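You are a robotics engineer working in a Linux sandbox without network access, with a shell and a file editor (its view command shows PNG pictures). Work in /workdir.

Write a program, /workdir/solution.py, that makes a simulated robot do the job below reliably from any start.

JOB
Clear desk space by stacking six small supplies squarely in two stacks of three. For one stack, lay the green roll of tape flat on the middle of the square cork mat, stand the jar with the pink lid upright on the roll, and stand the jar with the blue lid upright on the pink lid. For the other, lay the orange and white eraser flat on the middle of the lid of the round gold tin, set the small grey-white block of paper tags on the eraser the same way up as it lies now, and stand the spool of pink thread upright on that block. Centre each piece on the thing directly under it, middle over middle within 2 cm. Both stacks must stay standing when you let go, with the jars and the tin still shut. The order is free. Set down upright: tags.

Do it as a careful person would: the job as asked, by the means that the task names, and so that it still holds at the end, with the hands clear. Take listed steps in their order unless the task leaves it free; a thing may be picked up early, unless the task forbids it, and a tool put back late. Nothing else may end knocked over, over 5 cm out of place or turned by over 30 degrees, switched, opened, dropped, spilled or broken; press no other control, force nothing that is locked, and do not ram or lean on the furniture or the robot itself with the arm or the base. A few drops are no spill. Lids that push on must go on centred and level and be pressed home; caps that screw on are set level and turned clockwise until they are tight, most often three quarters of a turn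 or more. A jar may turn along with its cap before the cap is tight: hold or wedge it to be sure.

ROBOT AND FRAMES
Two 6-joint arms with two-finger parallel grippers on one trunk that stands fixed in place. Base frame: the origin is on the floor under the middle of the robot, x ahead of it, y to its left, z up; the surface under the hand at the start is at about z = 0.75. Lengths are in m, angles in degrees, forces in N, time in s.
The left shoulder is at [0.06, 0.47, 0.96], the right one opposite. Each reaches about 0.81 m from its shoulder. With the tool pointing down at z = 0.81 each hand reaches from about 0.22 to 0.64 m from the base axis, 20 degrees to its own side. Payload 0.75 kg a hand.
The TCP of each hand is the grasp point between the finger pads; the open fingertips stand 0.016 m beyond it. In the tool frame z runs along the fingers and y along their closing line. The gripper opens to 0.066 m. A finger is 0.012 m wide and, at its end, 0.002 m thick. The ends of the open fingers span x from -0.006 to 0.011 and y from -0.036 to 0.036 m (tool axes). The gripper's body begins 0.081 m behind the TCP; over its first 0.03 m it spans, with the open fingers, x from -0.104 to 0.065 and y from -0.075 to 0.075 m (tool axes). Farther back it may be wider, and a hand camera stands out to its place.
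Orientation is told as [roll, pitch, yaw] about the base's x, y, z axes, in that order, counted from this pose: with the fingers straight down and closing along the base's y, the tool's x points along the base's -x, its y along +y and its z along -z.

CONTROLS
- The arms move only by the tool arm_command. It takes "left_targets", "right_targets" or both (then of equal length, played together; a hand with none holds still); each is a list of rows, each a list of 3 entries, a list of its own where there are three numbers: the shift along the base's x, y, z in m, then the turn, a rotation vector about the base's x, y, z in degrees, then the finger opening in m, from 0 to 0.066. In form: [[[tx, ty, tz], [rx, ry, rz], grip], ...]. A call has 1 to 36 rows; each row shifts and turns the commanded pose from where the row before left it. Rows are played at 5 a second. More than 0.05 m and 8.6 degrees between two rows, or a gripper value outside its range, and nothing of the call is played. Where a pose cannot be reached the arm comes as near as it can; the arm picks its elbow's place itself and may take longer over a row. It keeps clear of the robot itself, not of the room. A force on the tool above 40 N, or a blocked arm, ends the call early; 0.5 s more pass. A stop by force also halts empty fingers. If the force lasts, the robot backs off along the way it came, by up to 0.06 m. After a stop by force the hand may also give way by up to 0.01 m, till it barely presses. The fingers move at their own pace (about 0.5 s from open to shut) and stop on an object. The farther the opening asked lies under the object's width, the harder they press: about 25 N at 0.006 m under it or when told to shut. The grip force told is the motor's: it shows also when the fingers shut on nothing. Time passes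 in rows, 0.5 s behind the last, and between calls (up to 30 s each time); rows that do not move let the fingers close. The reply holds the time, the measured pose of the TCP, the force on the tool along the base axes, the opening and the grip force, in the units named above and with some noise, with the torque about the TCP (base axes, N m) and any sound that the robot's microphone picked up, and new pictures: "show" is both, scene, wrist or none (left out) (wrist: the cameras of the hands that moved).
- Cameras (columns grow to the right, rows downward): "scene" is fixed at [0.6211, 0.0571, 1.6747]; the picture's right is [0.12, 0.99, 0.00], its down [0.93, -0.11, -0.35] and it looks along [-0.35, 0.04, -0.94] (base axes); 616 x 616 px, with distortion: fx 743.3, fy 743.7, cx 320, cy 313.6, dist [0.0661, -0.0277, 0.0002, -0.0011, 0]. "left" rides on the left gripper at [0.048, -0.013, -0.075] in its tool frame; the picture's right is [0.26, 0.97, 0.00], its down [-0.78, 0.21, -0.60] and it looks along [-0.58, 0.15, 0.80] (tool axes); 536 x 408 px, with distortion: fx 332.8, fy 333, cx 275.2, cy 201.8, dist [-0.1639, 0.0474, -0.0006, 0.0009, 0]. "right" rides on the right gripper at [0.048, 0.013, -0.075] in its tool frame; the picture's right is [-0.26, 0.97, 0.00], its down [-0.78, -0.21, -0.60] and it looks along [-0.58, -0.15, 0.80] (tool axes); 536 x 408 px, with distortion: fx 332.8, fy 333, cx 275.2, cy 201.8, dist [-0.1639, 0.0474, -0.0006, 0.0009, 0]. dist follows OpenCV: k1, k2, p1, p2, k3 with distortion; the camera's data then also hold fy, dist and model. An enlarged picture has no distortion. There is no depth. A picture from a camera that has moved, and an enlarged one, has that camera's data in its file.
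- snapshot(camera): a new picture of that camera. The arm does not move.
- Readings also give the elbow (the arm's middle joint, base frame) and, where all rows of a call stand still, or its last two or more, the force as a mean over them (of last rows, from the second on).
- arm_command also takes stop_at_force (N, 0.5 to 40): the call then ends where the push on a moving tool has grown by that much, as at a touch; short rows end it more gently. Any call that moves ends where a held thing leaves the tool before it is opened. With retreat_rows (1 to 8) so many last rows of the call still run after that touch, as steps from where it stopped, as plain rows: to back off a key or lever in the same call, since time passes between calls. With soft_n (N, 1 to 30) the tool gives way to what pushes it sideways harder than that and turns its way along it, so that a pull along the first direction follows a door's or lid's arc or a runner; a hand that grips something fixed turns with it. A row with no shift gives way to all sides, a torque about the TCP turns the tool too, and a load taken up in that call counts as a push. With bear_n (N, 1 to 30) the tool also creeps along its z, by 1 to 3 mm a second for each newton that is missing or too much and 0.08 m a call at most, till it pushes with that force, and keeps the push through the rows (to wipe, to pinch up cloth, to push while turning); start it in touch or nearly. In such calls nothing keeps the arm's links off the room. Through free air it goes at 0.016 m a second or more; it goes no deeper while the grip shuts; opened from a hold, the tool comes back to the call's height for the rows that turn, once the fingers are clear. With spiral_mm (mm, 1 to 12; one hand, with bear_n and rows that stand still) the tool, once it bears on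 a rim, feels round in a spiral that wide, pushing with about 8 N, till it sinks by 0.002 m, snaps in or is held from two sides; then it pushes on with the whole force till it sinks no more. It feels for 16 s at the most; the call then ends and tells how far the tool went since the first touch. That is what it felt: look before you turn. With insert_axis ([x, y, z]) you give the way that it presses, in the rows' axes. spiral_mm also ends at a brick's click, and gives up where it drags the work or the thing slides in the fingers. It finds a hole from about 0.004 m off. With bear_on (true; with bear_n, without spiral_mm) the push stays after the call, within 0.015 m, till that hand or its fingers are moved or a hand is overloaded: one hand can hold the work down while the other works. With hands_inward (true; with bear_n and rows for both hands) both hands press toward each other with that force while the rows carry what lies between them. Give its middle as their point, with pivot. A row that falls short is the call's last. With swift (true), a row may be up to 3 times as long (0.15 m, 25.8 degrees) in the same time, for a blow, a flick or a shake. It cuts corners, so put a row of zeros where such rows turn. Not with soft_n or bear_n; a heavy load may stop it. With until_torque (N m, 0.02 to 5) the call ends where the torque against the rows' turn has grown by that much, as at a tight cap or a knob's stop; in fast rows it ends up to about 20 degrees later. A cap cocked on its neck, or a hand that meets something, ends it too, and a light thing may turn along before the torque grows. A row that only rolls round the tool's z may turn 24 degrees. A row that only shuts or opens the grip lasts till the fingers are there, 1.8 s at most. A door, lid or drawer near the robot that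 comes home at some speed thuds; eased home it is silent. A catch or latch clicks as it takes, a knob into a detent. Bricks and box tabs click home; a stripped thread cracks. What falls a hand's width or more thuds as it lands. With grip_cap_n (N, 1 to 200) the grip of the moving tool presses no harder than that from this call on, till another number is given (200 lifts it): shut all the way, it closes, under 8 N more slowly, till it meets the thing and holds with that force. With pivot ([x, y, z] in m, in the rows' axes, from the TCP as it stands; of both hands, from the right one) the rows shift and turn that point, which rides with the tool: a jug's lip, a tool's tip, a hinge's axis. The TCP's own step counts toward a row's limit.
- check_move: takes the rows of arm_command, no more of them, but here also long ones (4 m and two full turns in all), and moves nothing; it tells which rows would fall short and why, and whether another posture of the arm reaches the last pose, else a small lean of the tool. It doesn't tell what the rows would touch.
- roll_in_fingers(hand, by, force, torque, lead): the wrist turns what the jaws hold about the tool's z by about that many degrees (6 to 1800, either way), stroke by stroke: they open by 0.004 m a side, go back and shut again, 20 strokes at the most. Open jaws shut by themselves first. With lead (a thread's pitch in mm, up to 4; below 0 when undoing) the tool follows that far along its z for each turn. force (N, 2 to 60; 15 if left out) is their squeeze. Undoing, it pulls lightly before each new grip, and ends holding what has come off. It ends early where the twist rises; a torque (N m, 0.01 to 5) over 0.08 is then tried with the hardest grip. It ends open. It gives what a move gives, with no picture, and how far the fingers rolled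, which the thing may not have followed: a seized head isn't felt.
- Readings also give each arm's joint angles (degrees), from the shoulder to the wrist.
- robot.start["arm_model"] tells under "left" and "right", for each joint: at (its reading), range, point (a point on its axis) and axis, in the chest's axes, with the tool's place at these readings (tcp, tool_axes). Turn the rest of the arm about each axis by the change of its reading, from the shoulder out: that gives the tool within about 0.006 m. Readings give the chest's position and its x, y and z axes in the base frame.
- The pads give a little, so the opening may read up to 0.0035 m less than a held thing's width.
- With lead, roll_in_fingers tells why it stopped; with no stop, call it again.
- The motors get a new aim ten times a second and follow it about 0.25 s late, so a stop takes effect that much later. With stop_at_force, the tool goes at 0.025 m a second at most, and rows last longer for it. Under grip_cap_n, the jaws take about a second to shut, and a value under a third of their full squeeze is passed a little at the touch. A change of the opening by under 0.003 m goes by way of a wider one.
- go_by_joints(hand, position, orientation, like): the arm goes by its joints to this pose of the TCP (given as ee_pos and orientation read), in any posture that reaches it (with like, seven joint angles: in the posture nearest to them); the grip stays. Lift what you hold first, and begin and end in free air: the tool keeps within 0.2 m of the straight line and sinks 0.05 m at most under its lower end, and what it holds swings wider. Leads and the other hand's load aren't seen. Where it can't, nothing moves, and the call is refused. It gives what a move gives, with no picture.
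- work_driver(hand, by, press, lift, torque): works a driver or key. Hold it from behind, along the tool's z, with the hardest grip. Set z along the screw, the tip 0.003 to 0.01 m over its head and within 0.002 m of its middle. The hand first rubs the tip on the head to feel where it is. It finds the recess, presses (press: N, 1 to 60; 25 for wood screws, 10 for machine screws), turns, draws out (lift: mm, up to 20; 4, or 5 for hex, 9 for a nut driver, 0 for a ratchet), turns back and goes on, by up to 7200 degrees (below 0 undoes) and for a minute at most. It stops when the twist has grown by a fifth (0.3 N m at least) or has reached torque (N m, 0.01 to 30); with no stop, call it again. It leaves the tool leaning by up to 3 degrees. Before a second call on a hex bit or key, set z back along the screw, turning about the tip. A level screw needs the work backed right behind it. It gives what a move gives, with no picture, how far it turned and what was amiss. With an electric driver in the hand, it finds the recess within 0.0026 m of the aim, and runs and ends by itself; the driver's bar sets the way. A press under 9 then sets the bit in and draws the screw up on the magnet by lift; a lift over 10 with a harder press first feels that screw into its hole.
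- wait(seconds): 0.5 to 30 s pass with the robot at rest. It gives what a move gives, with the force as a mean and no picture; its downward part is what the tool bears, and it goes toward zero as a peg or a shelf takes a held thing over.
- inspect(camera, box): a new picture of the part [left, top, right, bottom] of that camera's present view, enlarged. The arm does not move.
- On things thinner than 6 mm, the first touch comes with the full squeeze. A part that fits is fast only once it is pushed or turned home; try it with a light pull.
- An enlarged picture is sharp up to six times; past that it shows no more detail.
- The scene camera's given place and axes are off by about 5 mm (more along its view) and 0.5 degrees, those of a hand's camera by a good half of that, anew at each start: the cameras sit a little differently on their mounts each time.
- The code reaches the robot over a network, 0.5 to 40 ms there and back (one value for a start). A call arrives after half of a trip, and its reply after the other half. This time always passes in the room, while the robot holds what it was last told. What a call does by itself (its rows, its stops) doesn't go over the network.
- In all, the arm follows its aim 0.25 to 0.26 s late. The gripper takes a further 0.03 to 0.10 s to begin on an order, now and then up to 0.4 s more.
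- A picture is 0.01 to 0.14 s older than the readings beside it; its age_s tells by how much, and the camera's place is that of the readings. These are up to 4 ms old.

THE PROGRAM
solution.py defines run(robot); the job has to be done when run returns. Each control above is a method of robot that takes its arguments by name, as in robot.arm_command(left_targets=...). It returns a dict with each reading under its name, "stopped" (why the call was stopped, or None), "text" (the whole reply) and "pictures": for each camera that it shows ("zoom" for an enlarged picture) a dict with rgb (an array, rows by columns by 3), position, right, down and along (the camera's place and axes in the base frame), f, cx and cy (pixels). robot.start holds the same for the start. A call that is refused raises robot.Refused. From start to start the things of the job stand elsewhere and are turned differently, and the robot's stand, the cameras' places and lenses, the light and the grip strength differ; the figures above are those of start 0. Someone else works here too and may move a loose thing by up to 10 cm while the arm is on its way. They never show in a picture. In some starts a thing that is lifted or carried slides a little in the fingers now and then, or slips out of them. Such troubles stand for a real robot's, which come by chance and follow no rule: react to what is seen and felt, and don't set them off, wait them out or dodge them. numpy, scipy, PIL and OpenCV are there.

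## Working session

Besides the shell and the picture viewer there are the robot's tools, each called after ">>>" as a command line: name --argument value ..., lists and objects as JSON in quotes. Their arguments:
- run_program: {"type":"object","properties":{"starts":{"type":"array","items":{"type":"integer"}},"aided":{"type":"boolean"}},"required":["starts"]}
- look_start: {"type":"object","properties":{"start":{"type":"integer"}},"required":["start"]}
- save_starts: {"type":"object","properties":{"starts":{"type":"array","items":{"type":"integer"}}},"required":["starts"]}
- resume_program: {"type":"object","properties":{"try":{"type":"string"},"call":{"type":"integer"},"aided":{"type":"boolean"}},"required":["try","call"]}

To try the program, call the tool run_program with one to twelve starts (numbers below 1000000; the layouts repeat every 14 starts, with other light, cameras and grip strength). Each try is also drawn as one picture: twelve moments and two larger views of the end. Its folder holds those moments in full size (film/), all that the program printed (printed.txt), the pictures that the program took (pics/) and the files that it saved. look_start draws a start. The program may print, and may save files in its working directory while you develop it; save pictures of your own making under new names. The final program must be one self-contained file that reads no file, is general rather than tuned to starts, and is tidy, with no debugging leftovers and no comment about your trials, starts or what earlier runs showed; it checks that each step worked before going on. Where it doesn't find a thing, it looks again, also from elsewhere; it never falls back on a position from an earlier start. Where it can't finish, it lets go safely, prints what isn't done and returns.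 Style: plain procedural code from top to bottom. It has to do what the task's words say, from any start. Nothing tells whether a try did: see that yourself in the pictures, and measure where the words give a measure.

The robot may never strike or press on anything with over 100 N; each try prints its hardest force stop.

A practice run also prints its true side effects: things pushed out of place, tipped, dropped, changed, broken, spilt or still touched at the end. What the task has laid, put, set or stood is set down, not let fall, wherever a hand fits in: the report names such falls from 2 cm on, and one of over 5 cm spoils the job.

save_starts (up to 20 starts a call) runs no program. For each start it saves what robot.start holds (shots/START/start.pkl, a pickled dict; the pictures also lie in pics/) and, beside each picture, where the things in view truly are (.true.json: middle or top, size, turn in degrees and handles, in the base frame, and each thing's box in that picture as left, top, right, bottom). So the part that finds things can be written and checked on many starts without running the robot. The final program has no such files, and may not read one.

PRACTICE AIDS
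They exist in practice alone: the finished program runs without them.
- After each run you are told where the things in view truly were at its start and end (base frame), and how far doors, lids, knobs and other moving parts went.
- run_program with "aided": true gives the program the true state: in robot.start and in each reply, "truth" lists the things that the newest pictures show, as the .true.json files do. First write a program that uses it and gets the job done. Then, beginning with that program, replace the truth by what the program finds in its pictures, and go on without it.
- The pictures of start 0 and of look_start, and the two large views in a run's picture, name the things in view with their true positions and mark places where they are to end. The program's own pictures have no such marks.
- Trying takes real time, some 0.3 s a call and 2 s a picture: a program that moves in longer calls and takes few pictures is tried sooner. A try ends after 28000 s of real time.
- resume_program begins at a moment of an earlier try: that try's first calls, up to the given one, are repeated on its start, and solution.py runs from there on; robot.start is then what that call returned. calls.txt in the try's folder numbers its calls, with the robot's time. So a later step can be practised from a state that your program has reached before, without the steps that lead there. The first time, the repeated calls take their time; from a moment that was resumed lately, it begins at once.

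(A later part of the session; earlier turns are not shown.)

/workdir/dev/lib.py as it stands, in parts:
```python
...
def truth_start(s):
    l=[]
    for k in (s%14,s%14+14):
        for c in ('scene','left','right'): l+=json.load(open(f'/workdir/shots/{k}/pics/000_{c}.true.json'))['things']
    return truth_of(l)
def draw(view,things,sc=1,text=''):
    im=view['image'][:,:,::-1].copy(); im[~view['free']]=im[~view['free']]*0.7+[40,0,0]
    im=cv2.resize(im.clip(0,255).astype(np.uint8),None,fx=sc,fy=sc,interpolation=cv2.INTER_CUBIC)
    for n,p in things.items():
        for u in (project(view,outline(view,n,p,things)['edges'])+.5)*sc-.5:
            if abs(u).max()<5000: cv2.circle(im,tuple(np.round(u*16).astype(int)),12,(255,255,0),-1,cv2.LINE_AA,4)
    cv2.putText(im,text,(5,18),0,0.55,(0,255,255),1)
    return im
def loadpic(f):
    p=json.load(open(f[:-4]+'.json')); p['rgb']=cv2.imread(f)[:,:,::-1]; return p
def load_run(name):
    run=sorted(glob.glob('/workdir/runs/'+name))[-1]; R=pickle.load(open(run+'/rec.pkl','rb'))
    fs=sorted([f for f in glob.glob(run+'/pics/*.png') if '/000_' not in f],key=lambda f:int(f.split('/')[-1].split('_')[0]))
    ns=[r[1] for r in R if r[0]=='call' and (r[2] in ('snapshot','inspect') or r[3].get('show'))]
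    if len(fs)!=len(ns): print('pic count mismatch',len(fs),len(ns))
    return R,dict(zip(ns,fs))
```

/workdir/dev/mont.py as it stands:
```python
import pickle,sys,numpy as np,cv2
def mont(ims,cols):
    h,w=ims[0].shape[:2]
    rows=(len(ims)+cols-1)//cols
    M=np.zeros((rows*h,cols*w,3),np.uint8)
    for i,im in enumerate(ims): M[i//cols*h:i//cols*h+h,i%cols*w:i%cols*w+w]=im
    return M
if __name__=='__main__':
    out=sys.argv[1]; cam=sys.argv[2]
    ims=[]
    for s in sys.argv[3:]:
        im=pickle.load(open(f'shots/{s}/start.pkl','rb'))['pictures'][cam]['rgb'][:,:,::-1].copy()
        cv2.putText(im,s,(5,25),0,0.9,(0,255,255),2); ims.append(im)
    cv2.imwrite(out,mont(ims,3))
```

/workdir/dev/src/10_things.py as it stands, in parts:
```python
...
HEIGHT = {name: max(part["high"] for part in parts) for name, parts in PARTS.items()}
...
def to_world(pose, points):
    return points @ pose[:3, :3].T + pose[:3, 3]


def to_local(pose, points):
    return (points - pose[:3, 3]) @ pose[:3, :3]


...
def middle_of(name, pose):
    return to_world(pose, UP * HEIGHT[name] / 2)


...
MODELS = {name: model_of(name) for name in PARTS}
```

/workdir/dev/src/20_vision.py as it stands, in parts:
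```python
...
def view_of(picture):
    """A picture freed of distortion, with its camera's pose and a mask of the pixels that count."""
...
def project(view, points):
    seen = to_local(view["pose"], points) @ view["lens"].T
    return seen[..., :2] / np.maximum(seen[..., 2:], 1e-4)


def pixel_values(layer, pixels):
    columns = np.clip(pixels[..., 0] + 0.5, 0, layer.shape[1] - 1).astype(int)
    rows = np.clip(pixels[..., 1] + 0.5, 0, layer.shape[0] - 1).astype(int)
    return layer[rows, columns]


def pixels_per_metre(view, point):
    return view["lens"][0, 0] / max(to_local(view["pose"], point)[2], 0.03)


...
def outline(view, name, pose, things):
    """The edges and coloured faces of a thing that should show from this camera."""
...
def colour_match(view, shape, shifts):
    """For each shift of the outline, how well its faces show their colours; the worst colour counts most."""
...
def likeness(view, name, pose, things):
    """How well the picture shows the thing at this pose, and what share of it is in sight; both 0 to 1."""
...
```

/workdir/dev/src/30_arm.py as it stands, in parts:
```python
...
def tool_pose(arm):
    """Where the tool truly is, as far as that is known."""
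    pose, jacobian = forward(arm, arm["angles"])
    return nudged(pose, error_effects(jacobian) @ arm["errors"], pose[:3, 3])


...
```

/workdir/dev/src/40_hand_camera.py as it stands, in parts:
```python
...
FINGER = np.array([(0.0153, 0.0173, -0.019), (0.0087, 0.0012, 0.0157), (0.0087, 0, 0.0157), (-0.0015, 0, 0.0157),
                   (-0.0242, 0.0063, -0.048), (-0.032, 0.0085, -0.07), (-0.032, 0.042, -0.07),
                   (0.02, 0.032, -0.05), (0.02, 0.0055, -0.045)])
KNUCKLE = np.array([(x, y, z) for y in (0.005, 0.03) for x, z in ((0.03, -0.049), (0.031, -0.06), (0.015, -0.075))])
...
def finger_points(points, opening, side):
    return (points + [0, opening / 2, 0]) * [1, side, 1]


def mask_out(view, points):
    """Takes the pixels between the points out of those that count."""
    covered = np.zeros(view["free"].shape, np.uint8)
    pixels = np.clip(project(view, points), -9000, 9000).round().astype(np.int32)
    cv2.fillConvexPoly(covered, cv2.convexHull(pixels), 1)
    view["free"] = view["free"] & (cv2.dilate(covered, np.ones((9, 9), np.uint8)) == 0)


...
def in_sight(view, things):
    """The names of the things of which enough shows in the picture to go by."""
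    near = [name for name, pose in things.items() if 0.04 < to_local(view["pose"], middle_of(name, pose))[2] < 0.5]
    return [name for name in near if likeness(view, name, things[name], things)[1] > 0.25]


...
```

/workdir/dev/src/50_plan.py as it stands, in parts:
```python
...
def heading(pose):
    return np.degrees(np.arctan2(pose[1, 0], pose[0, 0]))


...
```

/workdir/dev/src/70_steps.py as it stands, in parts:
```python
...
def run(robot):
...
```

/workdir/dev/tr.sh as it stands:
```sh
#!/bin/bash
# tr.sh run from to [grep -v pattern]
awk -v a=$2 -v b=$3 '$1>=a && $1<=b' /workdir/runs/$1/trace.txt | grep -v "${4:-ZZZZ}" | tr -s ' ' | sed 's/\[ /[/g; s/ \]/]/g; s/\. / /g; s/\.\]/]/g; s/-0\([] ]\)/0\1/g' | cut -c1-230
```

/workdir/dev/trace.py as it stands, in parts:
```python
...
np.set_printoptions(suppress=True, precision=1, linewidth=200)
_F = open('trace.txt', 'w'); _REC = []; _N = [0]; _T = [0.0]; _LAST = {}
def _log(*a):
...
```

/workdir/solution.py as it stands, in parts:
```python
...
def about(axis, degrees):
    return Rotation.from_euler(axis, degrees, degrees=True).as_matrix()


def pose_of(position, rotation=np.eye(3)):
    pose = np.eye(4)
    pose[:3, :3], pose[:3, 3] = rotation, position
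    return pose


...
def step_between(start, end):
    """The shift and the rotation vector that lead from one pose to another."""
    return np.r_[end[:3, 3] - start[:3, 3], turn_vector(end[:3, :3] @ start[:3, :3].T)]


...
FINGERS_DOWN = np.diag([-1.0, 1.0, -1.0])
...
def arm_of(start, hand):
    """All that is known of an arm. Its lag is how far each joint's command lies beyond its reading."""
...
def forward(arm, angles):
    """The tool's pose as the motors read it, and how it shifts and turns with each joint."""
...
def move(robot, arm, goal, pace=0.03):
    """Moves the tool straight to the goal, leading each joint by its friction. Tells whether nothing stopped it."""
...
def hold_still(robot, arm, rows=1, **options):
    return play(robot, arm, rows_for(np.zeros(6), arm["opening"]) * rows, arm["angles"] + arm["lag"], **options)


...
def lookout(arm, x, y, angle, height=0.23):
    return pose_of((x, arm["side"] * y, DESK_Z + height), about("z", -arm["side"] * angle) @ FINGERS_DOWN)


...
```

```bash
cd /workdir/runs; grep -H -B3 "pick FAILED\|place FAILED" 007_start{4,10,11,13,14}/trace.txt | tr -s ' ' | sed 's/007_start//; s/trace.txt//' | cut -c1-250 | grep -v '^--'
```

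```text
4/-175 286.7 !! REPLY None | right joints allow a turn about the tool's z of: [190.0, -150.0] / heard: snap
4/-175 286.7 mv r [ 492.1 -163. 815.9][ 0.1 6.2 60.1] miss [1.3 1.1 2.3][ 0.2 -0.3 0.2] F [8.3, 4.6, 15.7] 
4/-175 286.7 lower_to_touch FAILED
4/:175 286.7 place FAILED
4/-224 351.4 mv r [325.4 -58.4 789. ][ 0. -20. 60.5] miss [0.9 0.4 0.5][ 0.2 -0. 0.3] F [0.5, 1.6, 6.7] 
4/-225 352.2 LOOK r corr [ 0.1 -0. 0. ][ 0. -0.1 -0. ] pink:0.00[0. 0.] tape:0.71[0.3 0.3] mat:0.60[-0.4 -0.4] spoo:0.34[0. 0.] 0.4s
4/-225 352.2 spot spool False 0.34 1.00 [0. 0. 0.][0. 0. 0.]
4/:225 352.2 pick FAILED
4/-239 375.8 mv r [325.9 -58.7 789. ][ 0. -20. 61.] miss [ 0.5 -0.3 -0.3][-0.1 0.2 -0.1] F [6.0, 12.6, -8.2] 
4/-240 376.5 LOOK r corr [-0.3 -0.1 -0.2][ 0. -0.1 -0. ] tape:0.68[0.5 0.3] mat:0.63[-0.1 -0.3] spoo:0.38[0. 0.] 0.4s
4/-240 376.5 spot spool False 0.38 1.00 [0. 0. 0.][0. 0. 0.]
4/:240 376.5 pick FAILED
4/-251 398.1 mv r [326.1 -58.6 789. ][ 0. -20. 61.4] miss [-0.9 0. 0.5][-0.1 -0. 0.1] F [2.7, 1.2, 6.4] 
4/-252 398.9 LOOK r corr [-0.1 -0.1 -0. ][ 0. -0. 0.] tape:0.66[0.4 0.3] mat:0.62[-0.1 -0.3] spoo:0.34[0. 0.] 0.4s
4/-252 398.9 spot spool False 0.34 1.00 [0. 0. 0.][0. 0. 0.]
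4/:252 398.9 pick FAILED
10/-177 290.9 mv r [274. 47.7 873.9][ 0. -30. 60.] miss [0.5 1.1 0.8][ 0.1 -0.3 0.1] F [1.1, 3.8, 6.3] 
10/-178 291.6 LOOK r corr [ 1.3 3.1 -1.2][0.2 0.1 0. ] mat:0.61[ 0. -1.2] spoo:0.38[ 0.7 -0.2] pink:0.82[-0.4 1.2] blue:0.56[-0.6 -0.2] 0.4s
10/-178 291.6 spot spool False 0.38 0.76 [0. 0. 0.][0. 0. 0.]
10/:178 291.6 pick FAILED
10/-186 309.1 mv r [274.5 46.1 873.9][ 0. -30. 60.] miss [0.6 1.3 2. ][ 0.4 -0.2 0.3] F [0.4, 4.1, 5.9] 
10/-187 309.8 LOOK r corr [-0.3 -0.4 -0.2][ 0.1 -0. 0.1] blue:0.59[-0.1 -0.2] pink:0.83[0.3 0.1] mat:0.65[0.1 0.2] spoo:0.27[0. 0.] 0.3s
10/-187 309.8 spot spool False 0.27 0.77 [0. 0. 0.][0. 0. 0.]
10/:187 309.8 pick FAILED
10/-195 326.9 mv r [274.4 46.1 873.9][ 0. -30. 60.] miss [-0.6 1. 0.5][0.5 0.1 0.2] F [0.9, 4.8, 6.4] 
10/-196 327.6 LOOK r corr [ 0. -0.1 0.1][ 0.1 -0. 0. ] blue:0.71[-0.4 -0.1] pink:0.72[-0.1 0.3] mat:0.64[0.1 0.1] spoo:0.26[0. 0.] 0.3s
10/-196 327.6 spot spool False 0.26 0.81 [0. 0. 0.][0. 0. 0.]
10/:196 327.6 pick FAILED
11/-138 244.6 mv r [ 293.8 -193.8 802.6][ -0. -10. 89.9] miss [-0.1 -0.2 -0.3][-0. -0.2 -0.3] F [-1.0, -3.1, 5.7] 
11/-139 245.3 LOOK r corr [-0.2 -0.3 0.9][-0.1 -0. 0.1] mat:0.43[-0.5 0.2] spoo:0.54[0. 0.7] tags:0.00[0. 0.] 0.5s
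11/-139 245.3 spot tags False 0.00 1.00 [0. 0. 0.][0. 0. 0.]
11/:139 245.3 pick FAILED
13/-205 366.6 mv r [432.4 -4.2 789. ][ 0. -20. 45.5] miss [-0.3 -0.9 -1.2][ 0.1 0.1 -0.6] F [1.8, 3.2, 5.2] 
13/-206 367.3 LOOK r corr [-0.1 -0.3 0.2][ 0.1 -0. 0. ] mat:0.43[-0.5 1. ] pink:0.71[ 0.7 -0.5] spoo:0.22[0. 0.] 0.4s
13/-206 367.3 spot spool False 0.22 1.00 [0. 0. 0.][0. 0. 0.]
13/:206 367.3 pick FAILED
13/-219 392.4 mv r [431.4 -4.2 789. ][ 0. -20. 45.6] miss [-0.9 -0.1 -0.9][-0.3 0.3 0.1] F [-10.7, -15.2, 2.7] 
13/-220 393.1 LOOK r corr [-0.4 0.1 -0.3][0. 0. 0.1] pink:0.76[-0.2 0.3] mat:0.42[-1. 1.] spoo:0.22[0. 0.] 0.5s
13/-220 393.1 spot spool False 0.22 1.00 [0. 0. 0.][0. 0. 0.]
13/:220 393.1 pick FAILED
14/-207 325.1 mv r [ 457.9 -121.7 914.3][ -0.6 -39.1 0.6] miss [-0.6 -0.6 0.8][ 0.2 -0.1 -0.2] F [10.7, 11.8, -5.9] 
14/-208 325.8 LOOK r corr [0. 0. 0.][0. 0. 0.] spoo:0.22[0. 0.] 0.4s
14/-208 325.8 spot spool False 0.22 0.66 [0. 0. 0.][0. 0. 0.]
14/:208 325.8 place FAILED
```

```bash
cd /workdir/dev; cat > seem.py <<'E'
# seem.py cols scale run:call ...   (prefix r on the call: raw)
from lib import *
cols=int(sys.argv[1]); sc=float(sys.argv[2]); ims=[]; C={}
for arg in sys.argv[3:]:
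    if ':' in arg: run,a=arg.split(':')
    else: a=arg
    if run not in C: C[run]=load_run(run)
    R,PF=C[run]
    n=int(a.lstrip('r')); f=PF[n]; v=view_of(loadpic(f)); T={}
    for r in R:
        if r[1]==n and r[0]=='look':
            arm=r[4]; T=dict(r[5]); v['pose']=tool_pose(arm)@arm['mount']
            if arm['held']: T[arm['held']]=tool_pose(arm)@arm['in_hand']
        if r[1]==n and r[0]=='spot': T.update(r[4]); v['pose']=r[3]
        if r[1]==n and r[0]=='close': T={**r[4],r[2]:r[5][1]}
    im=draw(v,{} if a[0]=='r' else T,sc,run.replace('start','')+':'+a)
    if 'zoom' not in f and 'scene' not in f: k=int(25*sc); im=im[k:-k,k:-k]; cv2.putText(im,run.replace('start','')+':'+a,(5,18),0,0.55,(0,255,255),1)
    ims.append(im)
h=max(i.shape[0] for i in ims); w=max(i.shape[1] for i in ims)
cv2.imwrite('a.png',mont([cv2.copyMakeBorder(i,0,h-i.shape[0],0,w-i.shape[1],0) for i in ims],cols))
E
sed -i 's/im=im\[k:-k,k:-k\];/im=im[k:-k,k:-k].copy();/' seem.py
python3 seem.py 3 0.9 007_start4:225 007_start10:178 007_start13:206 007_start14:208 007_start11:139 007_start4:174; ./tr.sh 007_start4 160 183
```

```text
160 271.3 LOOK r corr [0.2 -0.2 -0.7][0.2 0 0] tin:0.78[-0.3 -0.2] eras:0.76[0.2 0.3] HELD [0.2 0 0][0 1 0] 0.9s
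160 271.3 spot eraser True 0.78 0.80 [0.2 0.1 0][0 0 0.1]
161 273.4 mv r [486.2 -173.3 840.9][0.1 -11 60] miss [0 -1 -1.1][-0.1 0.3 -0.1] F [-13.9, -9.5, 0.9] 
162 274.1 LOOK r corr [-0.2 0.3 0.7][0.1 0.1 0] tin:0.92[0.1 -0.1] HELD [0 0 0][0 0 0] 0.9s
163 275.9 mv r [486.3 -173.1 827.9][0.1 -10 60] miss [2.1 1.7 1.8][0 -0.2 -0.2] F [-11.7, -10.5, 3.4] 
164 276.6 mv r [486.3 -173.1 827.9][0.1 -10 60] miss [2 1.7 1.5][0 -0.3 0.4] F [13.7, 9.4, -3.8] 
165 277.4 mv r [486.3 -173.1 827.9][0.1 -10 60] miss [1.3 0.8 0.5][0.1 -0.1 -0.1] F [12.7, 9.6, -3.7] 
166 278.1 mv r [486.3 -173.1 827.9][0.1 -10 60] miss [-2 -1.5 -3.6][-0.3 0.4 -0.1] F [16.4, 12.1, -4.8] 
167 278.9 LOOK r corr [0 0 0.1][0 0 0] tin:0.95[0 0] HELD [5.4 0 -7.1][0 -16.2 0] 1.1s
168 281.3 !! REPLY None | right joints allow a turn about the tool's z of: [190.0, -150.0] / heard: pop
168 281.3 mv r [492.1 -163 818.8][0.1 6.2 60.1] miss [3.3 2.3 6.8][0.6 -1 -0.1] F [-14.1, -10.6, 6.8] 
169 282.2 mv r [492.1 -163 818.8][0.1 6.2 60.1] miss [1.4 0.3 4.6][0.1 -0.3 0.1] F [3.6, 2.2, 10.4] 
170 283.1 mv r [492.1 -163 818.8][0.1 6.2 60.1] miss [0.2 -0.9 0.9][0 0.1 0] F [4.5, 2.3, 14.6] 
171 283.8 mv r [492.1 -163 817.6][0.1 6.2 60.1] miss [-0.1 -1.2 1][0 0.1 0] F [6.3, 1.6, 14.6] 
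172 284.5 mv r [492.1 -163 816.6][0.1 6.2 60.1] miss [1.1 0.2 1.7][0 -0.1 0] F [-15.1, -13.4, 14.3] 
173 285.3 mv r [492.1 -163 816.3][0.1 6.2 60.1] miss [1.6 0.8 1.7][0.1 -0.3 0] F [1.9, -1.0, 17.2] 
174 286.0 mv r [492.1 -163 816.1][0.1 6.2 60.1] miss [1.8 1.2 1.9][0.2 -0.5 -0.1] F [12.8, 8.5, 21.3] 
175 286.7 !! REPLY None | right joints allow a turn about the tool's z of: [190.0, -150.0] / heard: snap
175 286.7 mv r [492.1 -163 815.9][0.1 6.2 60.1] miss [1.3 1.1 2.3][0.2 -0.3 0.2] F [8.3, 4.6, 15.7] 
175 286.7 lower_to_touch FAILED
175 286.7 place FAILED
176 287.5 !! REPLY None | right joints allow a turn about the tool's z of: [190.0, -150.0] / heard: pop
176 287.5 mv r [493.4 -161.9 816.2][-0.2 5.8 60.2] miss [-0.8 -0.2 1.6][0 0.1 0.3] F [10.9, 6.9, 21.5] 
177 288.2 mv r [493.4 -161.9 815.8][-0.2 5.8 60.2] miss [-0.8 -0.1 1.9][0.1 0.1 0.2] F [3.3, 2.0, 20.5] 
178 288.9 mv r [493.4 -161.9 815.7][-0.2 5.8 60.2] miss [1.6 1.4 2.1][0.1 -0.1 -0.2] F [-14.7, -12.4, 19.1] 
179 289.6 mv r [493.4 -161.9 815.8][-0.2 5.8 60.2] miss [0.7 1.1 2.9][0.3 -0.5 0] F [18.7, 13.1, 0.9] 
179 289.6 lower_to_touch FAILED
180 290.6 !! REPLY None | right joints allow a turn about the tool's z of: [190.0, -150.0] / heard: snap
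180 290.6 fingers 25.9 -> 26.0 0.0 [491.4 -161.7 815][-0.1 5.5 60.4]
181 291.5 fingers 42.0 -> 42.1 0.1 [491.3 -161.6 815.2][-0.2 5.5 60.5]
182 293.2 mv r [494.1 -160.8 853.7][-0.5 5.3 60.2] miss [-3.3 -2.4 -9.4][-0.8 1.1 0.2] F [0.7, 1.1, -8.1] 
182 293.2 TRANSFER tags FAILED [2.6 1.6 18.8]
182 293.2 SURVEY
183 295.0 mv r [490.8 -163.2 950][0.1 6.6 60.5] miss [-2.5 -3.6 -4.8][-0.4 0.5 0.2] F [0.1, -0.5, -6.9] Traceback (most recent call last):
  File "/workdir/dev/seem.py", line 9, in <module>
    n=int(a.lstrip('r')); f=PF[n]; v=view_of(loadpic(f)); T={}
                            ~~^^^
KeyError: 174
```

View /workdir/dev/a.png

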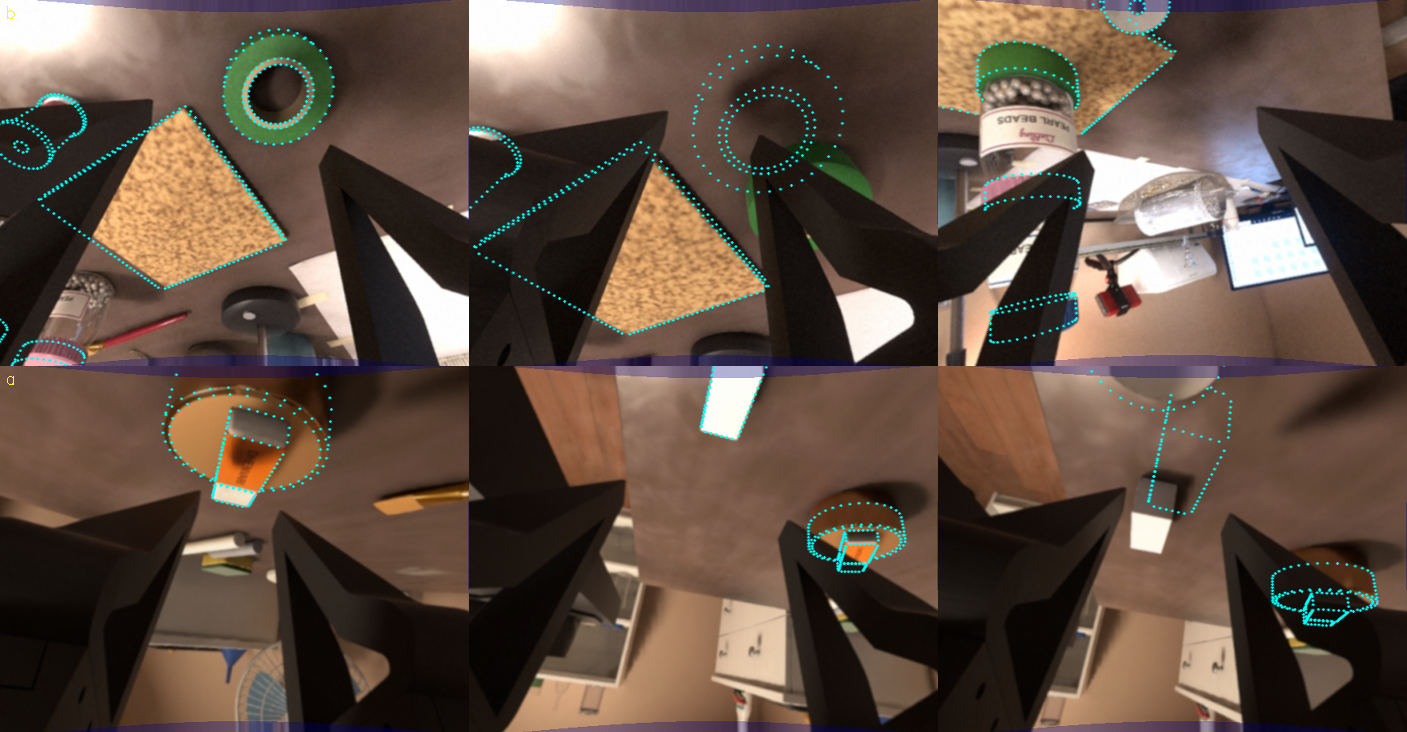

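```bash
cd /workdir/dev; python3 seem.py 3 0.9 007_start4:225 007_start10:178 007_start13:206 007_start14:208 007_start4:162 167
```

```text
(no output)
```

View /workdir/dev/a.png

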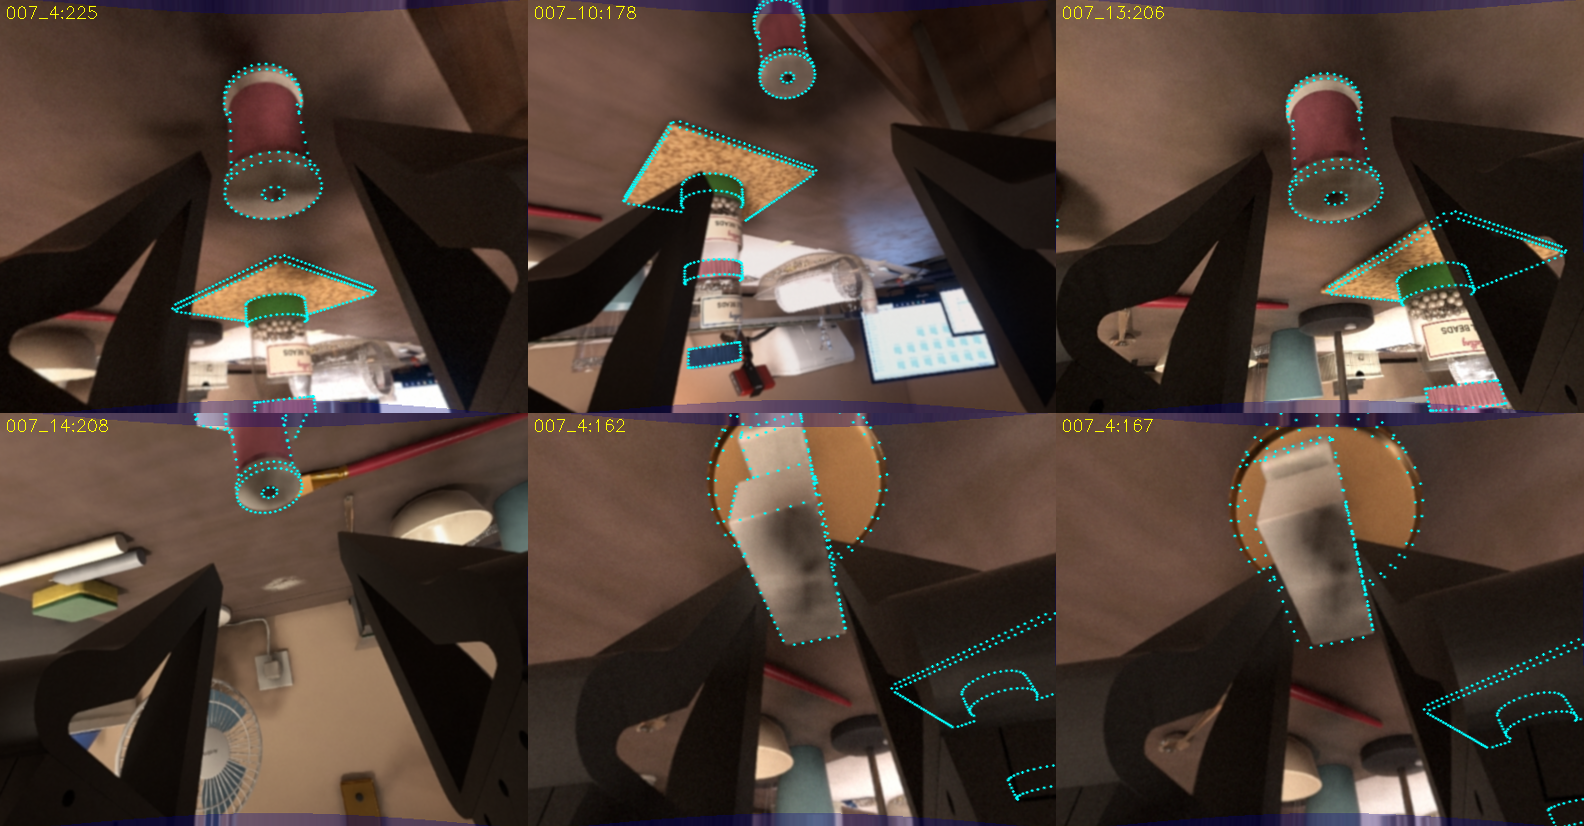

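```bash
cd /workdir/dev; ./tr.sh 007_start5 0 45 ' mv ' | cut -c1-150; python3 -c "
from lib import *
for n,p in truth_start(5).items(): print(n,p[:3,3]*1000,heading(p))
R,PF=load_run('005_start9')
for r in R:
    if r[0]=='call' and r[4].get('truth') and r[1]>60: print(r[1], json.dumps(r[4]['truth'])[:900]); break
"
```

```text
 4 11.9 SURVEY
 6 11.9 close_up blue jar 0.91 [418.1 -27.1 750][0 0 0]
 7 11.9 close_up pink jar 0.94 [517.6 -26.7 750][0 0 0]
 8 11.9 close_up tape 1.00 [331.8 258.3 750][0 0 0.2]
 9 11.9 close_up mat 0.61 [497.5 123.1 750][0 0 -0.1]
 10 11.9 close_up mat 0.57 [497 123.1 750][0 0 0.1]
 11 11.9 close_up mat 0.62 [497.3 123.1 750][0 0 -0.2]
 12 11.9 close_up spool 0.95 [302.2 -18.9 750][0 0 0]
 13 11.9 close_up tags 0.58 [638.2 -385.1 750][0 0 90.3]
 14 11.9 close_up tags 0.96 [412.2 -270.8 750][0 0 90.3]
 15 11.9 close_up tin 0.85 [488.9 -176.6 750][0 0 0]
 17 28.8 LOOK r corr [12.4 7.1 0.5][1.8 -2.2 -0.2] blue:0.97[0 -0.4] pink:0.94[-0.3 -0.8] spoo:0.84[-0.1 0.4] tags:1.00[0.3 0.4] tin:0.56[0.2 0.4] 0.7
 19 41.0 LOOK r corr [-1.3 0.3 -0.1][-0.2 0.1 -0.1] blue:0.92[0.4 -0.2] pink:0.58[0.1 0.2] tape:0.84[-0.1 0.2] spoo:0.66[-0.3 -0.1] tin:0.66[0 0.1] 0.
 21 53.4 LOOK r corr [1.7 -1.3 0.3][-0.3 0.1 0.1] blue:0.90[-0.2 0.1] pink:0.89[0.3 -0.5] spoo:0.77[-0.3 0.7] tags:0.64[-0.1 -0.2] tin:0.53[0.3 0] 0.6
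 23 62.5 LOOK r corr [-0.9 0.4 1.7][0.4 0 -0.2] pink:0.95[-0.1 0.5] tape:0.95[-0.1 0] spoo:0.93[0.1 -0.5] tin:0.61[-0.2 -0.3] mat:0.67[0.3 0.5] 0.7s
 25 73.1 LOOK r corr [1.2 0.2 0][0 0 0] tags:0.76[-0.2 0.1] 0.3s
 27 79.8 LOOK r corr [-0.4 0.4 -1.7][-0.4 0 0.3] blue:0.94[-0.2 0.1] pink:0.79[0.1 -0.4] tags:0.93[0.2 0] tin:0.62[-0.1 0.1] 0.4s
 30 93.5 LOOK l corr [11.1 -7.2 -0.2][0.1 -3.5 -1.2] pink:0.85[0.1 -0.9] tape:0.98[-0.1 0.6] mat:0.83[0.1 0.5] 0.5s
 32 102.0 LOOK l corr [0.2 -1.8 2.8][0.6 0.1 0.2] blue:0.98[0.1 -0.5] pink:0.88[0.4 0.7] spoo:0.62[-0.2 -0.6] tin:0.75[-0.7 -1.2] mat:0.99[0.4 1.4] 0.
 34 110.2 LOOK l corr [0.2 0.9 -0.5][-0.2 0.1 0] blue:0.92[0.1 -0.4] tape:0.98[0.2 0.3] spoo:0.71[0.2 -0.3] mat:0.67[-0.5 0.1] 0.6s
 36 120.9 LOOK l corr [0.2 -1 1.1][0 0.2 0.1] blue:0.92[0.2 0.4] spoo:0.88[-0.3 -0.2] tags:0.69[-0.7 -0.7] tin:0.65[0.8 -0.2] mat:0.76[0 0.7] 0.5s
 38 130.9 LOOK l corr [0.4 -0.1 -1.8][0.1 0.1 0] tape:0.99[-0.2 0.2] 0.4s
 40 137.5 LOOK l corr [-2.3 -2.1 3.9][0.6 0.1 0.3] blue:0.91[0.3 -0.8] pink:0.95[0 0.6] tape:0.23[0 0] mat:0.82[-0.4 -0.2] 0.5s
 41 146.2 SURVEY missing ['eraser']
 41 146.2 TRANSFER tape
 41 146.2 plan left tape 2.3 [320.8 238.1 772.6][0 -10 -29.8] [481.1 105.5 778.1][0 -10 -45]
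 41 146.2 plan right tape 207.4 [309.3 269.2 771.7][0 0 75.2] [478.1 138.5 777.2][0 0 60]
 44 152.6 LOOK l corr [0.4 2 -5][-0.7 -0.2 -0.4] pink:0.86[0 0.4] tape:0.99[-0.5 -0.1] mat:0.70[0.2 -0.5] 0.6s
 44 152.6 spot tape True 0.99 0.98 [0.1 0 0][0 0 0]
mat [488. 125. 750.] -89.99999999999999
tape [322. 262. 750.] 167.0
pink jar [507. -25. 750.] -89.99999999999999
blue jar [407. -25. 750.] -89.99999999999999
tin [ 478. -175.  750.] -89.99999999999999
eraser [ 301. -188.  750.] -89.99999999999999
tags [ 400. -269.  750.] -89.99999999999999
spool [291. -16. 750.] -57.0
61 [{"name": "insulating tape", "centre": [0.439, 0.123, 0.765], "size": [0.062, 0.062, 0.019], "yaw": -28.0, "tilt": 0, "foot_top_z": [0.756, 0.775]}, {"name": "cork drying mat", "top": [0.438, 0.125, 0.755], "size": [0.14, 0.14], "yaw": -90.0}, {"name": "pearl bead jar", "centre": [0.445, 0.119, 0.837], "size": [0.056, 0.056, 0.077], "yaw": -59.0, "tilt": 4, "foot_top_z": [0.796, 0.878]}, {"name": "bugle bead jar", "centre": [0.357, -0.025, 0.783], "size": [0.048, 0.048, 0.067], "yaw": -90.0, "tilt": 0, "foot_top_z": [0.75, 0.817]}, {"name": "pearl bead jar lid", "centre": [0.443, 0.12, 0.872], "size": [0.053, 0.053, 0.014], "yaw": -59.0, "tilt": 4, "foot_top_z": [0.862, 0.881]}, {"name": "eraser", "centre": [0.282, -0.149, 0.756], "size": [0.062, 0.022, 0.012], "yaw": -90.0, "tilt": 0, "foot_top_z": [0.75, 0.762]}, {"name": "candle tin lid", "centre": [0.427, -0.175, 0.774], "size": [0.0
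```

```bash
cd /workdir/dev; python3 seem.py 3 0.85 007_start5:r5 r17 9
```

```text
(no output)
```

View /workdir/dev/a.png

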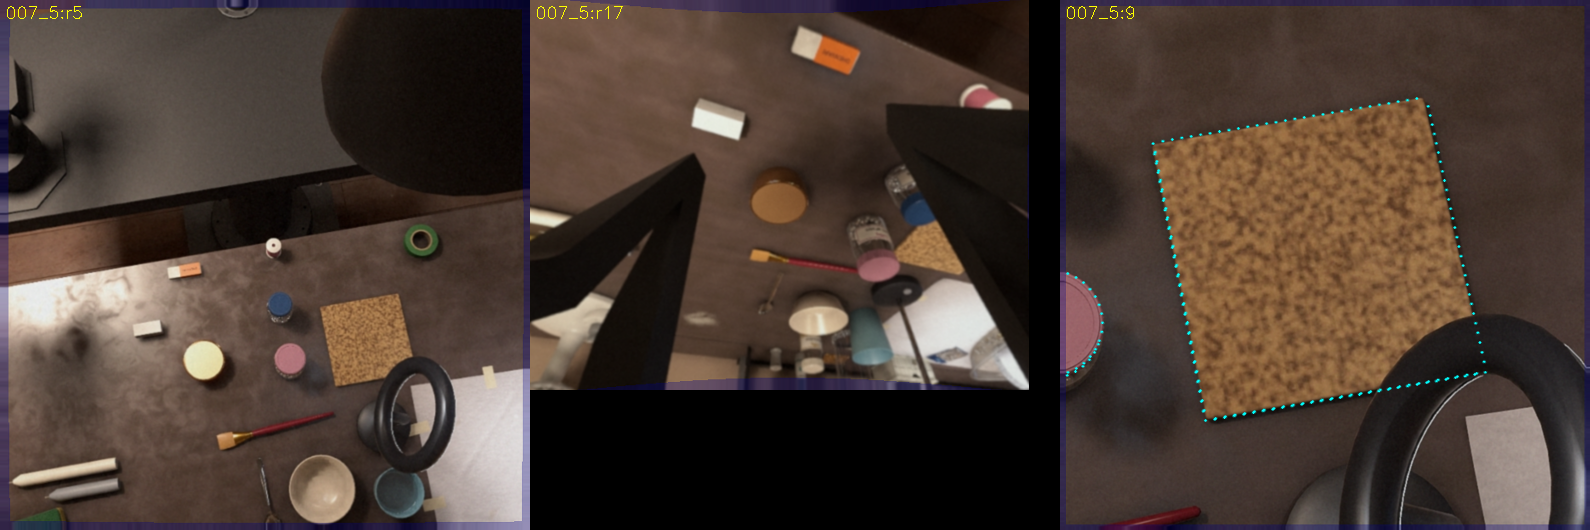

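```bash
cd /workdir/dev; cat >> lib.py <<'E'
def views_of(run):
    """(kind, call, view, things, arm) of every look and good close-up of a run"""
    R,PF=load_run(run)
    for r in R:
        if r[0]=='look':
            arm=r[4]; v=view_of(loadpic(PF[r[1]])); tool=tool_pose(arm); v['pose']=tool@arm['mount']
            for corners, side in itertools.product((FINGER, KNUCKLE), (-1, 1)):
                mask_out(v, to_world(tool, finger_points(corners, arm["width"], side)))
            if arm['held']: mask_out(v, to_world(tool @ arm["in_hand"], MODELS[arm["held"]]["hull"]))
            yield 'hand',r[1],v,dict(r[5]),arm
        if r[0]=='close':
            yield 'zoom',r[1],view_of(loadpic(PF[r[1]])),{**r[4],r[2]:r[5][1]},r[2]
def runs(pat): return [p.split('/')[-1] for p in sorted(glob.glob('/workdir/runs/'+pat)) if glob.glob(p+'/rec.pkl')]
E
cat > t_col.py <<'E'
from lib import *
from multiprocessing import Pool
def work(run):
    out=[]
    for kind,n,v,T,x in views_of(run):
        hsv=cv2.cvtColor(v['image']/255,cv2.COLOR_RGB2HSV)
        for name in ([x] if kind=='zoom' else in_sight(v,T)):
            s=outline(v,name,T[name],T); l=likeness(v,name,T[name],T)[0]; c=colour_match(v,s,np.zeros((1,3)))[0]
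            if c<=1e-4 or l/np.sqrt(c)<0.55 or l<0.15: continue
            px=project(v,s['faces']); fr=pixel_values(v['free'],px)
            top=to_local(T[name],s['faces'])[:,2]>HEIGHT[name]-0.0007
            for col in set(s['colours']):
              for tp in (0,1):
                m=fr&(s['colours']==col)&(top==tp)&(s['facing']>0.4)
                if m.sum()>=5:
                    h=pixel_values(hsv,px[m]); h[:,0]=(h[:,0]+90)%360-90
                    out.append((kind,name,col,tp,run,n,np.median(h,0)))
    return out
if __name__=='__main__':
    cv2.setNumThreads(1)
    O=sum(Pool(8).map(work,runs(sys.argv[1])),[]); pickle.dump(O,open('col.pkl','wb'))
    for key in sorted({o[1:4]+o[:1] for o in O}):
        a=np.array([o[6] for o in O if o[1:4]+o[:1]==key]); q=[0.5,5,50,95,99.5]
        print('%-30s'%' '.join(map(str,key)),'%3d'%len(a),'H',np.percentile(a[:,0],q).round().astype(int),'S',(100*np.percentile(a[:,1],q)).astype(int),'V',(100*np.percentile(a[:,2],q)).astype(int))
E
nproc; OMP_NUM_THREADS=1 python3 t_col.py '00[67]*'
```

```text
2
blue jar blue 0 hand           116 H [111 215 224 238 246] S [17 22 39 52 57] V [ 9 11 19 33 36]
blue jar blue 1 hand            97 H [213 214 216 219 221] S [38 43 52 62 65] V [22 28 49 64 71]
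blue jar blue 1 zoom            51 H [214 214 216 218 219] S [43 46 53 56 56] V [30 31 37 44 45]
eraser orange 0 hand            42 H [ 11  16  22  27 183] S [ 7 17 30 91 92] V [22 25 36 57 60]
eraser orange 0 zoom             1 H [28 28 28 28 28] S [23 23 23 23 23] V [33 33 33 33 33]
eraser orange 1 hand           104 H [20 21 23 29 56] S [16 54 81 88 89] V [36 51 80 99 99]
eraser orange 1 zoom            31 H [21 23 23 25 25] S [55 60 80 85 85] V [85 85 87 99 99]
eraser white 0 hand             34 H [22 27 31 37 38] S [ 9 18 26 38 39] V [28 30 47 82 92]
eraser white 1 hand            113 H [  4  20  34  70 173] S [ 0  0 17 28 30] V [33 42 83 99 99]
eraser white 1 zoom             32 H [28 28 31 49 54] S [ 9 10 20 21 23] V [86 86 87 99 99]
mat gold 1 hand                156 H [27 28 30 36 38] S [37 43 53 58 61] V [39 48 73 96 98]
mat gold 1 zoom                 31 H [28 29 29 31 32] S [51 51 55 56 56] V [54 55 64 72 76]
pink jar pink 0 hand           154 H [-29 -12  -2   6   9] S [27 31 39 50 54] V [21 28 42 73 78]
pink jar pink 0 zoom             7 H [-5 -5 -4 -4 -4] S [40 40 40 40 40] V [49 49 50 50 50]
pink jar pink 1 hand            94 H [-36 -32  -5  -1   2] S [22 23 34 39 44] V [31 49 84 99 99]
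pink jar pink 1 zoom            21 H [-9 -8 -7 -3 -2] S [34 34 36 37 37] V [58 59 67 77 82]
spool pink 0 hand              114 H [-11  -7  -3   1   2] S [41 43 48 53 57] V [23 27 47 79 88]
spool pink 0 zoom                1 H [-3 -3 -3 -3 -3] S [46 46 46 46 46] V [43 43 43 43 43]
spool white 1 hand             113 H [ 24  25  34  83 187] S [ 0  3 13 29 39] V [32 38 86 99 99]
spool white 1 zoom              50 H [25 25 30 50 55] S [ 6  7 19 21 21] V [73 82 89 99 99]
tags white 0 hand              121 H [  7  15  26 223 230] S [ 4  7 24 32 36] V [28 32 43 68 75]
tags white 1 hand              160 H [  2  24  32 180 189] S [ 0  0 15 26 28] V [35 45 86 99 99]
tags white 1 zoom               48 H [ 23  24  30  60 117] S [ 0  0 15 26 31] V [54 77 94 99 99]
tape green 0 hand              103 H [ 71  74  96 107 110] S [55 56 61 67 79] V [ 9 16 30 39 41]
tape green 1 hand              110 H [ 89  94 105 120 129] S [32 41 50 56 59] V [16 19 34 59 72]
tape green 1 zoom               21 H [104 105 108 110 111] S [43 44 48 49 50] V [29 30 38 44 45]
tin gold 0 hand                174 H [21 22 24 26 42] S [55 64 71 78 80] V [16 18 35 43 46]
tin shiny 1 hand               281 H [24 25 29 35 40] S [38 46 57 63 66] V [42 49 67 99 99]
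tin shiny 1 zoom                27 H [27 27 34 47 49] S [13 19 47 57 57] V [62 62 90 99 99]
```

```bash
cd /workdir/dev; cat > t_er.py <<'E'
from lib import *
name=sys.argv[1]; ims=[]; L=[]
for run in sys.argv[2:]:
    for kind,n,v,T,x in views_of(run):
        if name in T and (x==name if kind=='zoom' else name in in_sight(v,T)):
            ppm=pixels_per_metre(v,middle_of(name,T[name])); l,sh=likeness(v,name,T[name],T)
            if sh>0.75 and ppm>1900: L.append((ppm,run,n,v,T,l))
for ppm,run,n,v,T,l in L[::max(1,len(L)//12)][:12]:
    sc=380/(0.085*ppm); im=draw(v,{name:T[name]},sc); c=(project(v,middle_of(name,T[name]))*sc).astype(int)+400
    im=cv2.copyMakeBorder(im,400,400,400,400,0)[c[1]-170:c[1]+170,c[0]-190:c[0]+190].copy()
    cv2.putText(im,'%s %d %.2f'%(run[9:],n,l),(5,18),0,0.55,(0,255,255),1); ims.append(im)
cv2.imwrite('a.png',mont(ims,4))
E
python3 t_er.py eraser 007_start4 007_start6 007_start8 007_start10
```

```text
(no output)
```

View /workdir/dev/a.png

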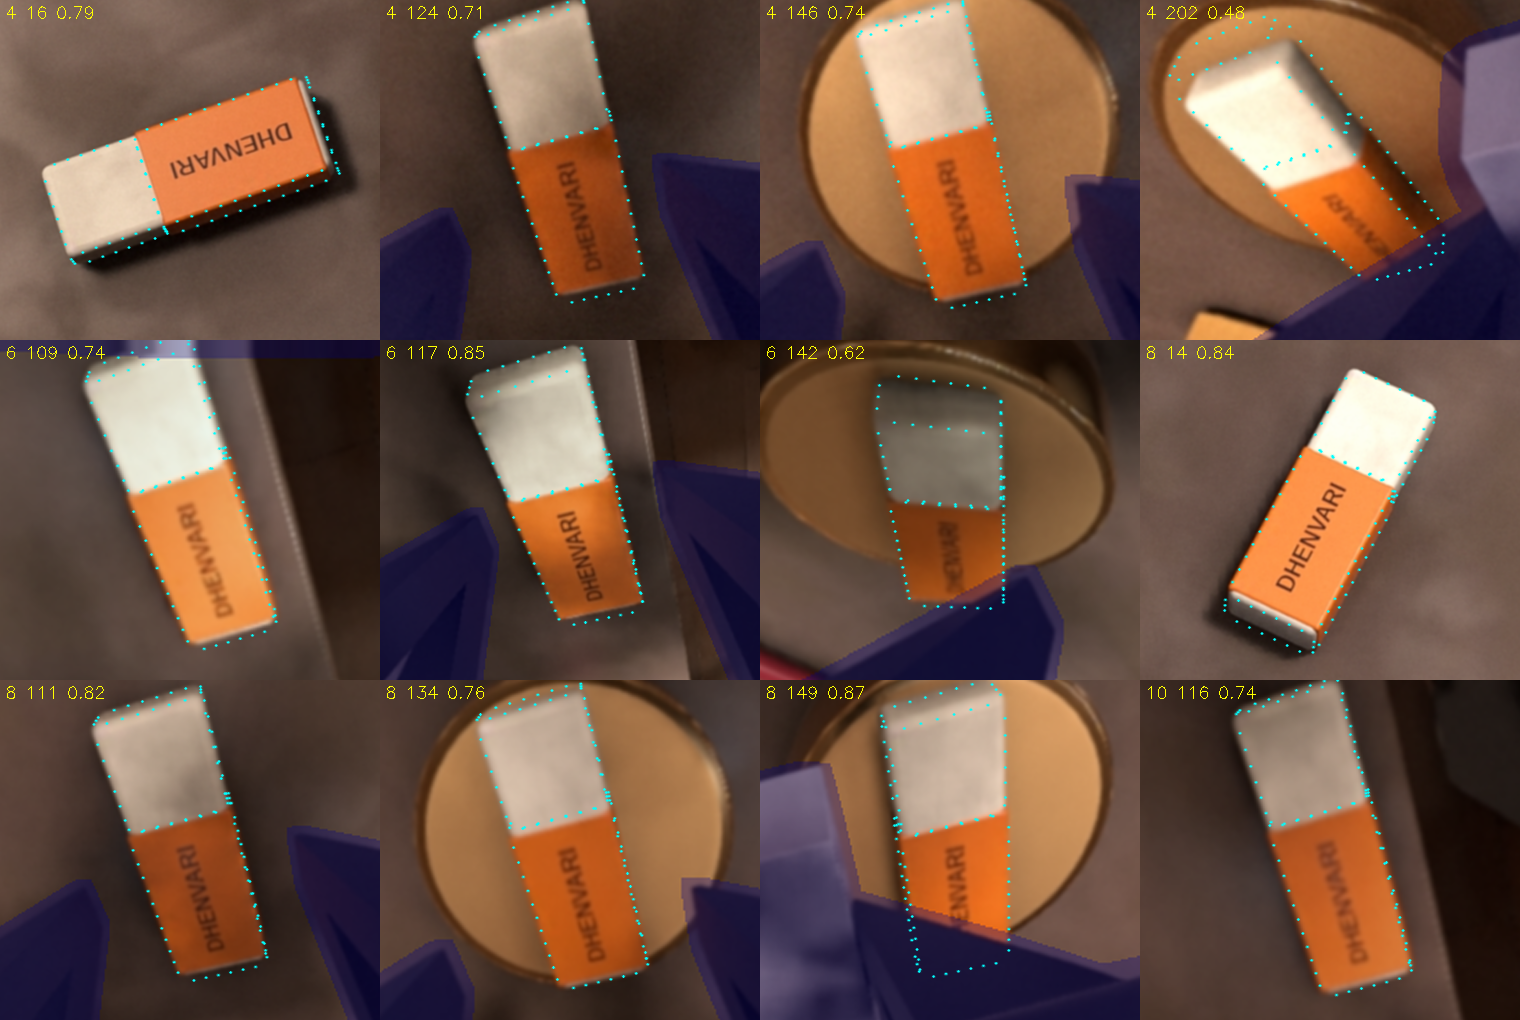

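```bash
cd /workdir/dev; cat > probe_body.py <<'E'


def run(robot):
    import pickle
    out = []
    for hand in ("left", "right"):
        arm = arm_of(robot.start, hand)
        move(robot, arm, lookout(arm, 0.28, 0.53, 0, 0.3))
    for hand in ("left", "right"):
        arm = arm_of(robot.start, hand)
        hold_still(robot, arm); arm["lag"] = np.radians([0, -1.25, 0, 0, 0, 0])
        move(robot, arm, lookout(arm, 0.34, 0.2, 45, 0.25))
        cmd = forward(arm, arm["angles"] + arm["lag"])[0]
        for y in (0.32, 0.26, 0.2, 0.15, 0.1, 0.05, 0.0):
            for yaw in (0, 30, 60, 90, 120):
                for lean, z in ((0, 0.77), (0, 0.82), (0, 0.87), (30, 0.77)):
                    goal = pose_of((0.31, arm["side"] * y, z), about("z", -arm["side"] * yaw) @ about("y", -lean) @ FINGERS_DOWN)
                    st = step_between(cmd, goal)
                    rows = [[st[:3].tolist(), np.degrees(st[3:]).tolist(), 0.04]] + [[[-0.005, 0, 0], [0, 0, 0], 0.04]] * 35
                    r = robot.check_move(**{hand + "_targets": rows})
                    out.append((hand, y, yaw, lean, z, goal, {k: v for k, v in r.items() if k != "pictures"}))
        move(robot, arm, lookout(arm, 0.28, 0.53, 0, 0.3))
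    pickle.dump(out, open("probe.pkl", "wb"))
E
cat src/*.py probe_body.py > ../solution.py
```

```text
(no output)
```

>>> run_program --starts '[12]' --aided true

```text
start 12: the program ran to its end; ended at 37 s after 288 calls; force stops 0; side effects: none; picture: runs/008_start12/film.png
truly, at the start (base frame, m): insulating tape middle [0.245, 0.146, 0.759], turned -90.0 degrees; cork drying mat top [0.438, 0.125, 0.755], turned -90.0 degrees; pearl bead jar middle [0.457, -0.025, 0.788], turned -90.0 degrees; bugle bead jar middle [0.357, -0.025, 0.783], turned -90.0 degrees; pearl bead jar lid middle [0.457, -0.025, 0.823], turned -90.0 degrees; eraser middle [0.346, -0.106, 0.756], turned -90.0 degrees; candle tin lid middle [0.427, -0.175, 0.774], turned -90.0 degrees; price tag pad middle [0.299, -0.209, 0.762], turned -90.0 degrees; thread spool middle [0.263, 0.007, 0.771], turned -102.0 degrees; bugle bead jar lid middle [0.357, -0.025, 0.813], turned -90.0 degrees; ring light middle [0.591, 0.114, 0.955], turned -90.0 degrees; cork drying mat middle [0.438, 0.125, 0.753], turned -90.0 degrees; ring light key middle [0.567, 0.12, 0.772], slid to -0.0 (shut 0.0, open 0.002); gold candle tin middle [0.427, -0.175, 0.765], turned -90.0 degrees; wide glue brush middle [0.565, -0.068, 0.756], turned -86.0 degrees; brush water cup middle [0.705, 0.112, 0.793], turned -90.0 degrees
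truly, at the end (base frame, m): insulating tape middle [0.245, 0.146, 0.759], turned -90.0 degrees; cork drying mat top [0.438, 0.125, 0.755], turned -90.0 degrees; pearl bead jar middle [0.457, -0.025, 0.788], turned -90.0 degrees; bugle bead jar middle [0.357, -0.025, 0.783], turned -90.0 degrees; pearl bead jar lid middle [0.457, -0.025, 0.823], turned -90.0 degrees; eraser middle [0.346, -0.106, 0.756], turned -90.0 degrees; candle tin lid middle [0.427, -0.175, 0.774], turned -90.0 degrees; price tag pad middle [0.299, -0.209, 0.762], turned -90.0 degrees; thread spool middle [0.263, 0.007, 0.771], turned -102.0 degrees; long dinner candle middle [0.576, -0.445, 0.761], turned 180.0 degrees
truly, parts that move: ring light key slides from 0 (shut) to 2 (open) mm: -0 at the start, -0 to -0 on the way, -0 at the end
```

```bash
cd /workdir/dev; python3 -c "
import pickle
O=pickle.load(open('../runs/008_start12/probe.pkl','rb'))
print(O[68][:5],O[68][6].keys()); print(O[68][6]['text'][:900])
"
```

```text
('left', 0.15, 60, 0, 0.77) dict_keys(['stopped', 'text', 'left hand would fall short', 'truth'])
left hand would fall short: row 16, 17, 18, 19, 20, 21, 22, 23, 24, 25, 26, 27, 28, 29, 30, 31, 32, 33, 34, 35, 36 (row 16: the arm would meet the robot's body; short by 0.005 m and 0.0 degrees; no clear posture reaches the last pose from here)
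```

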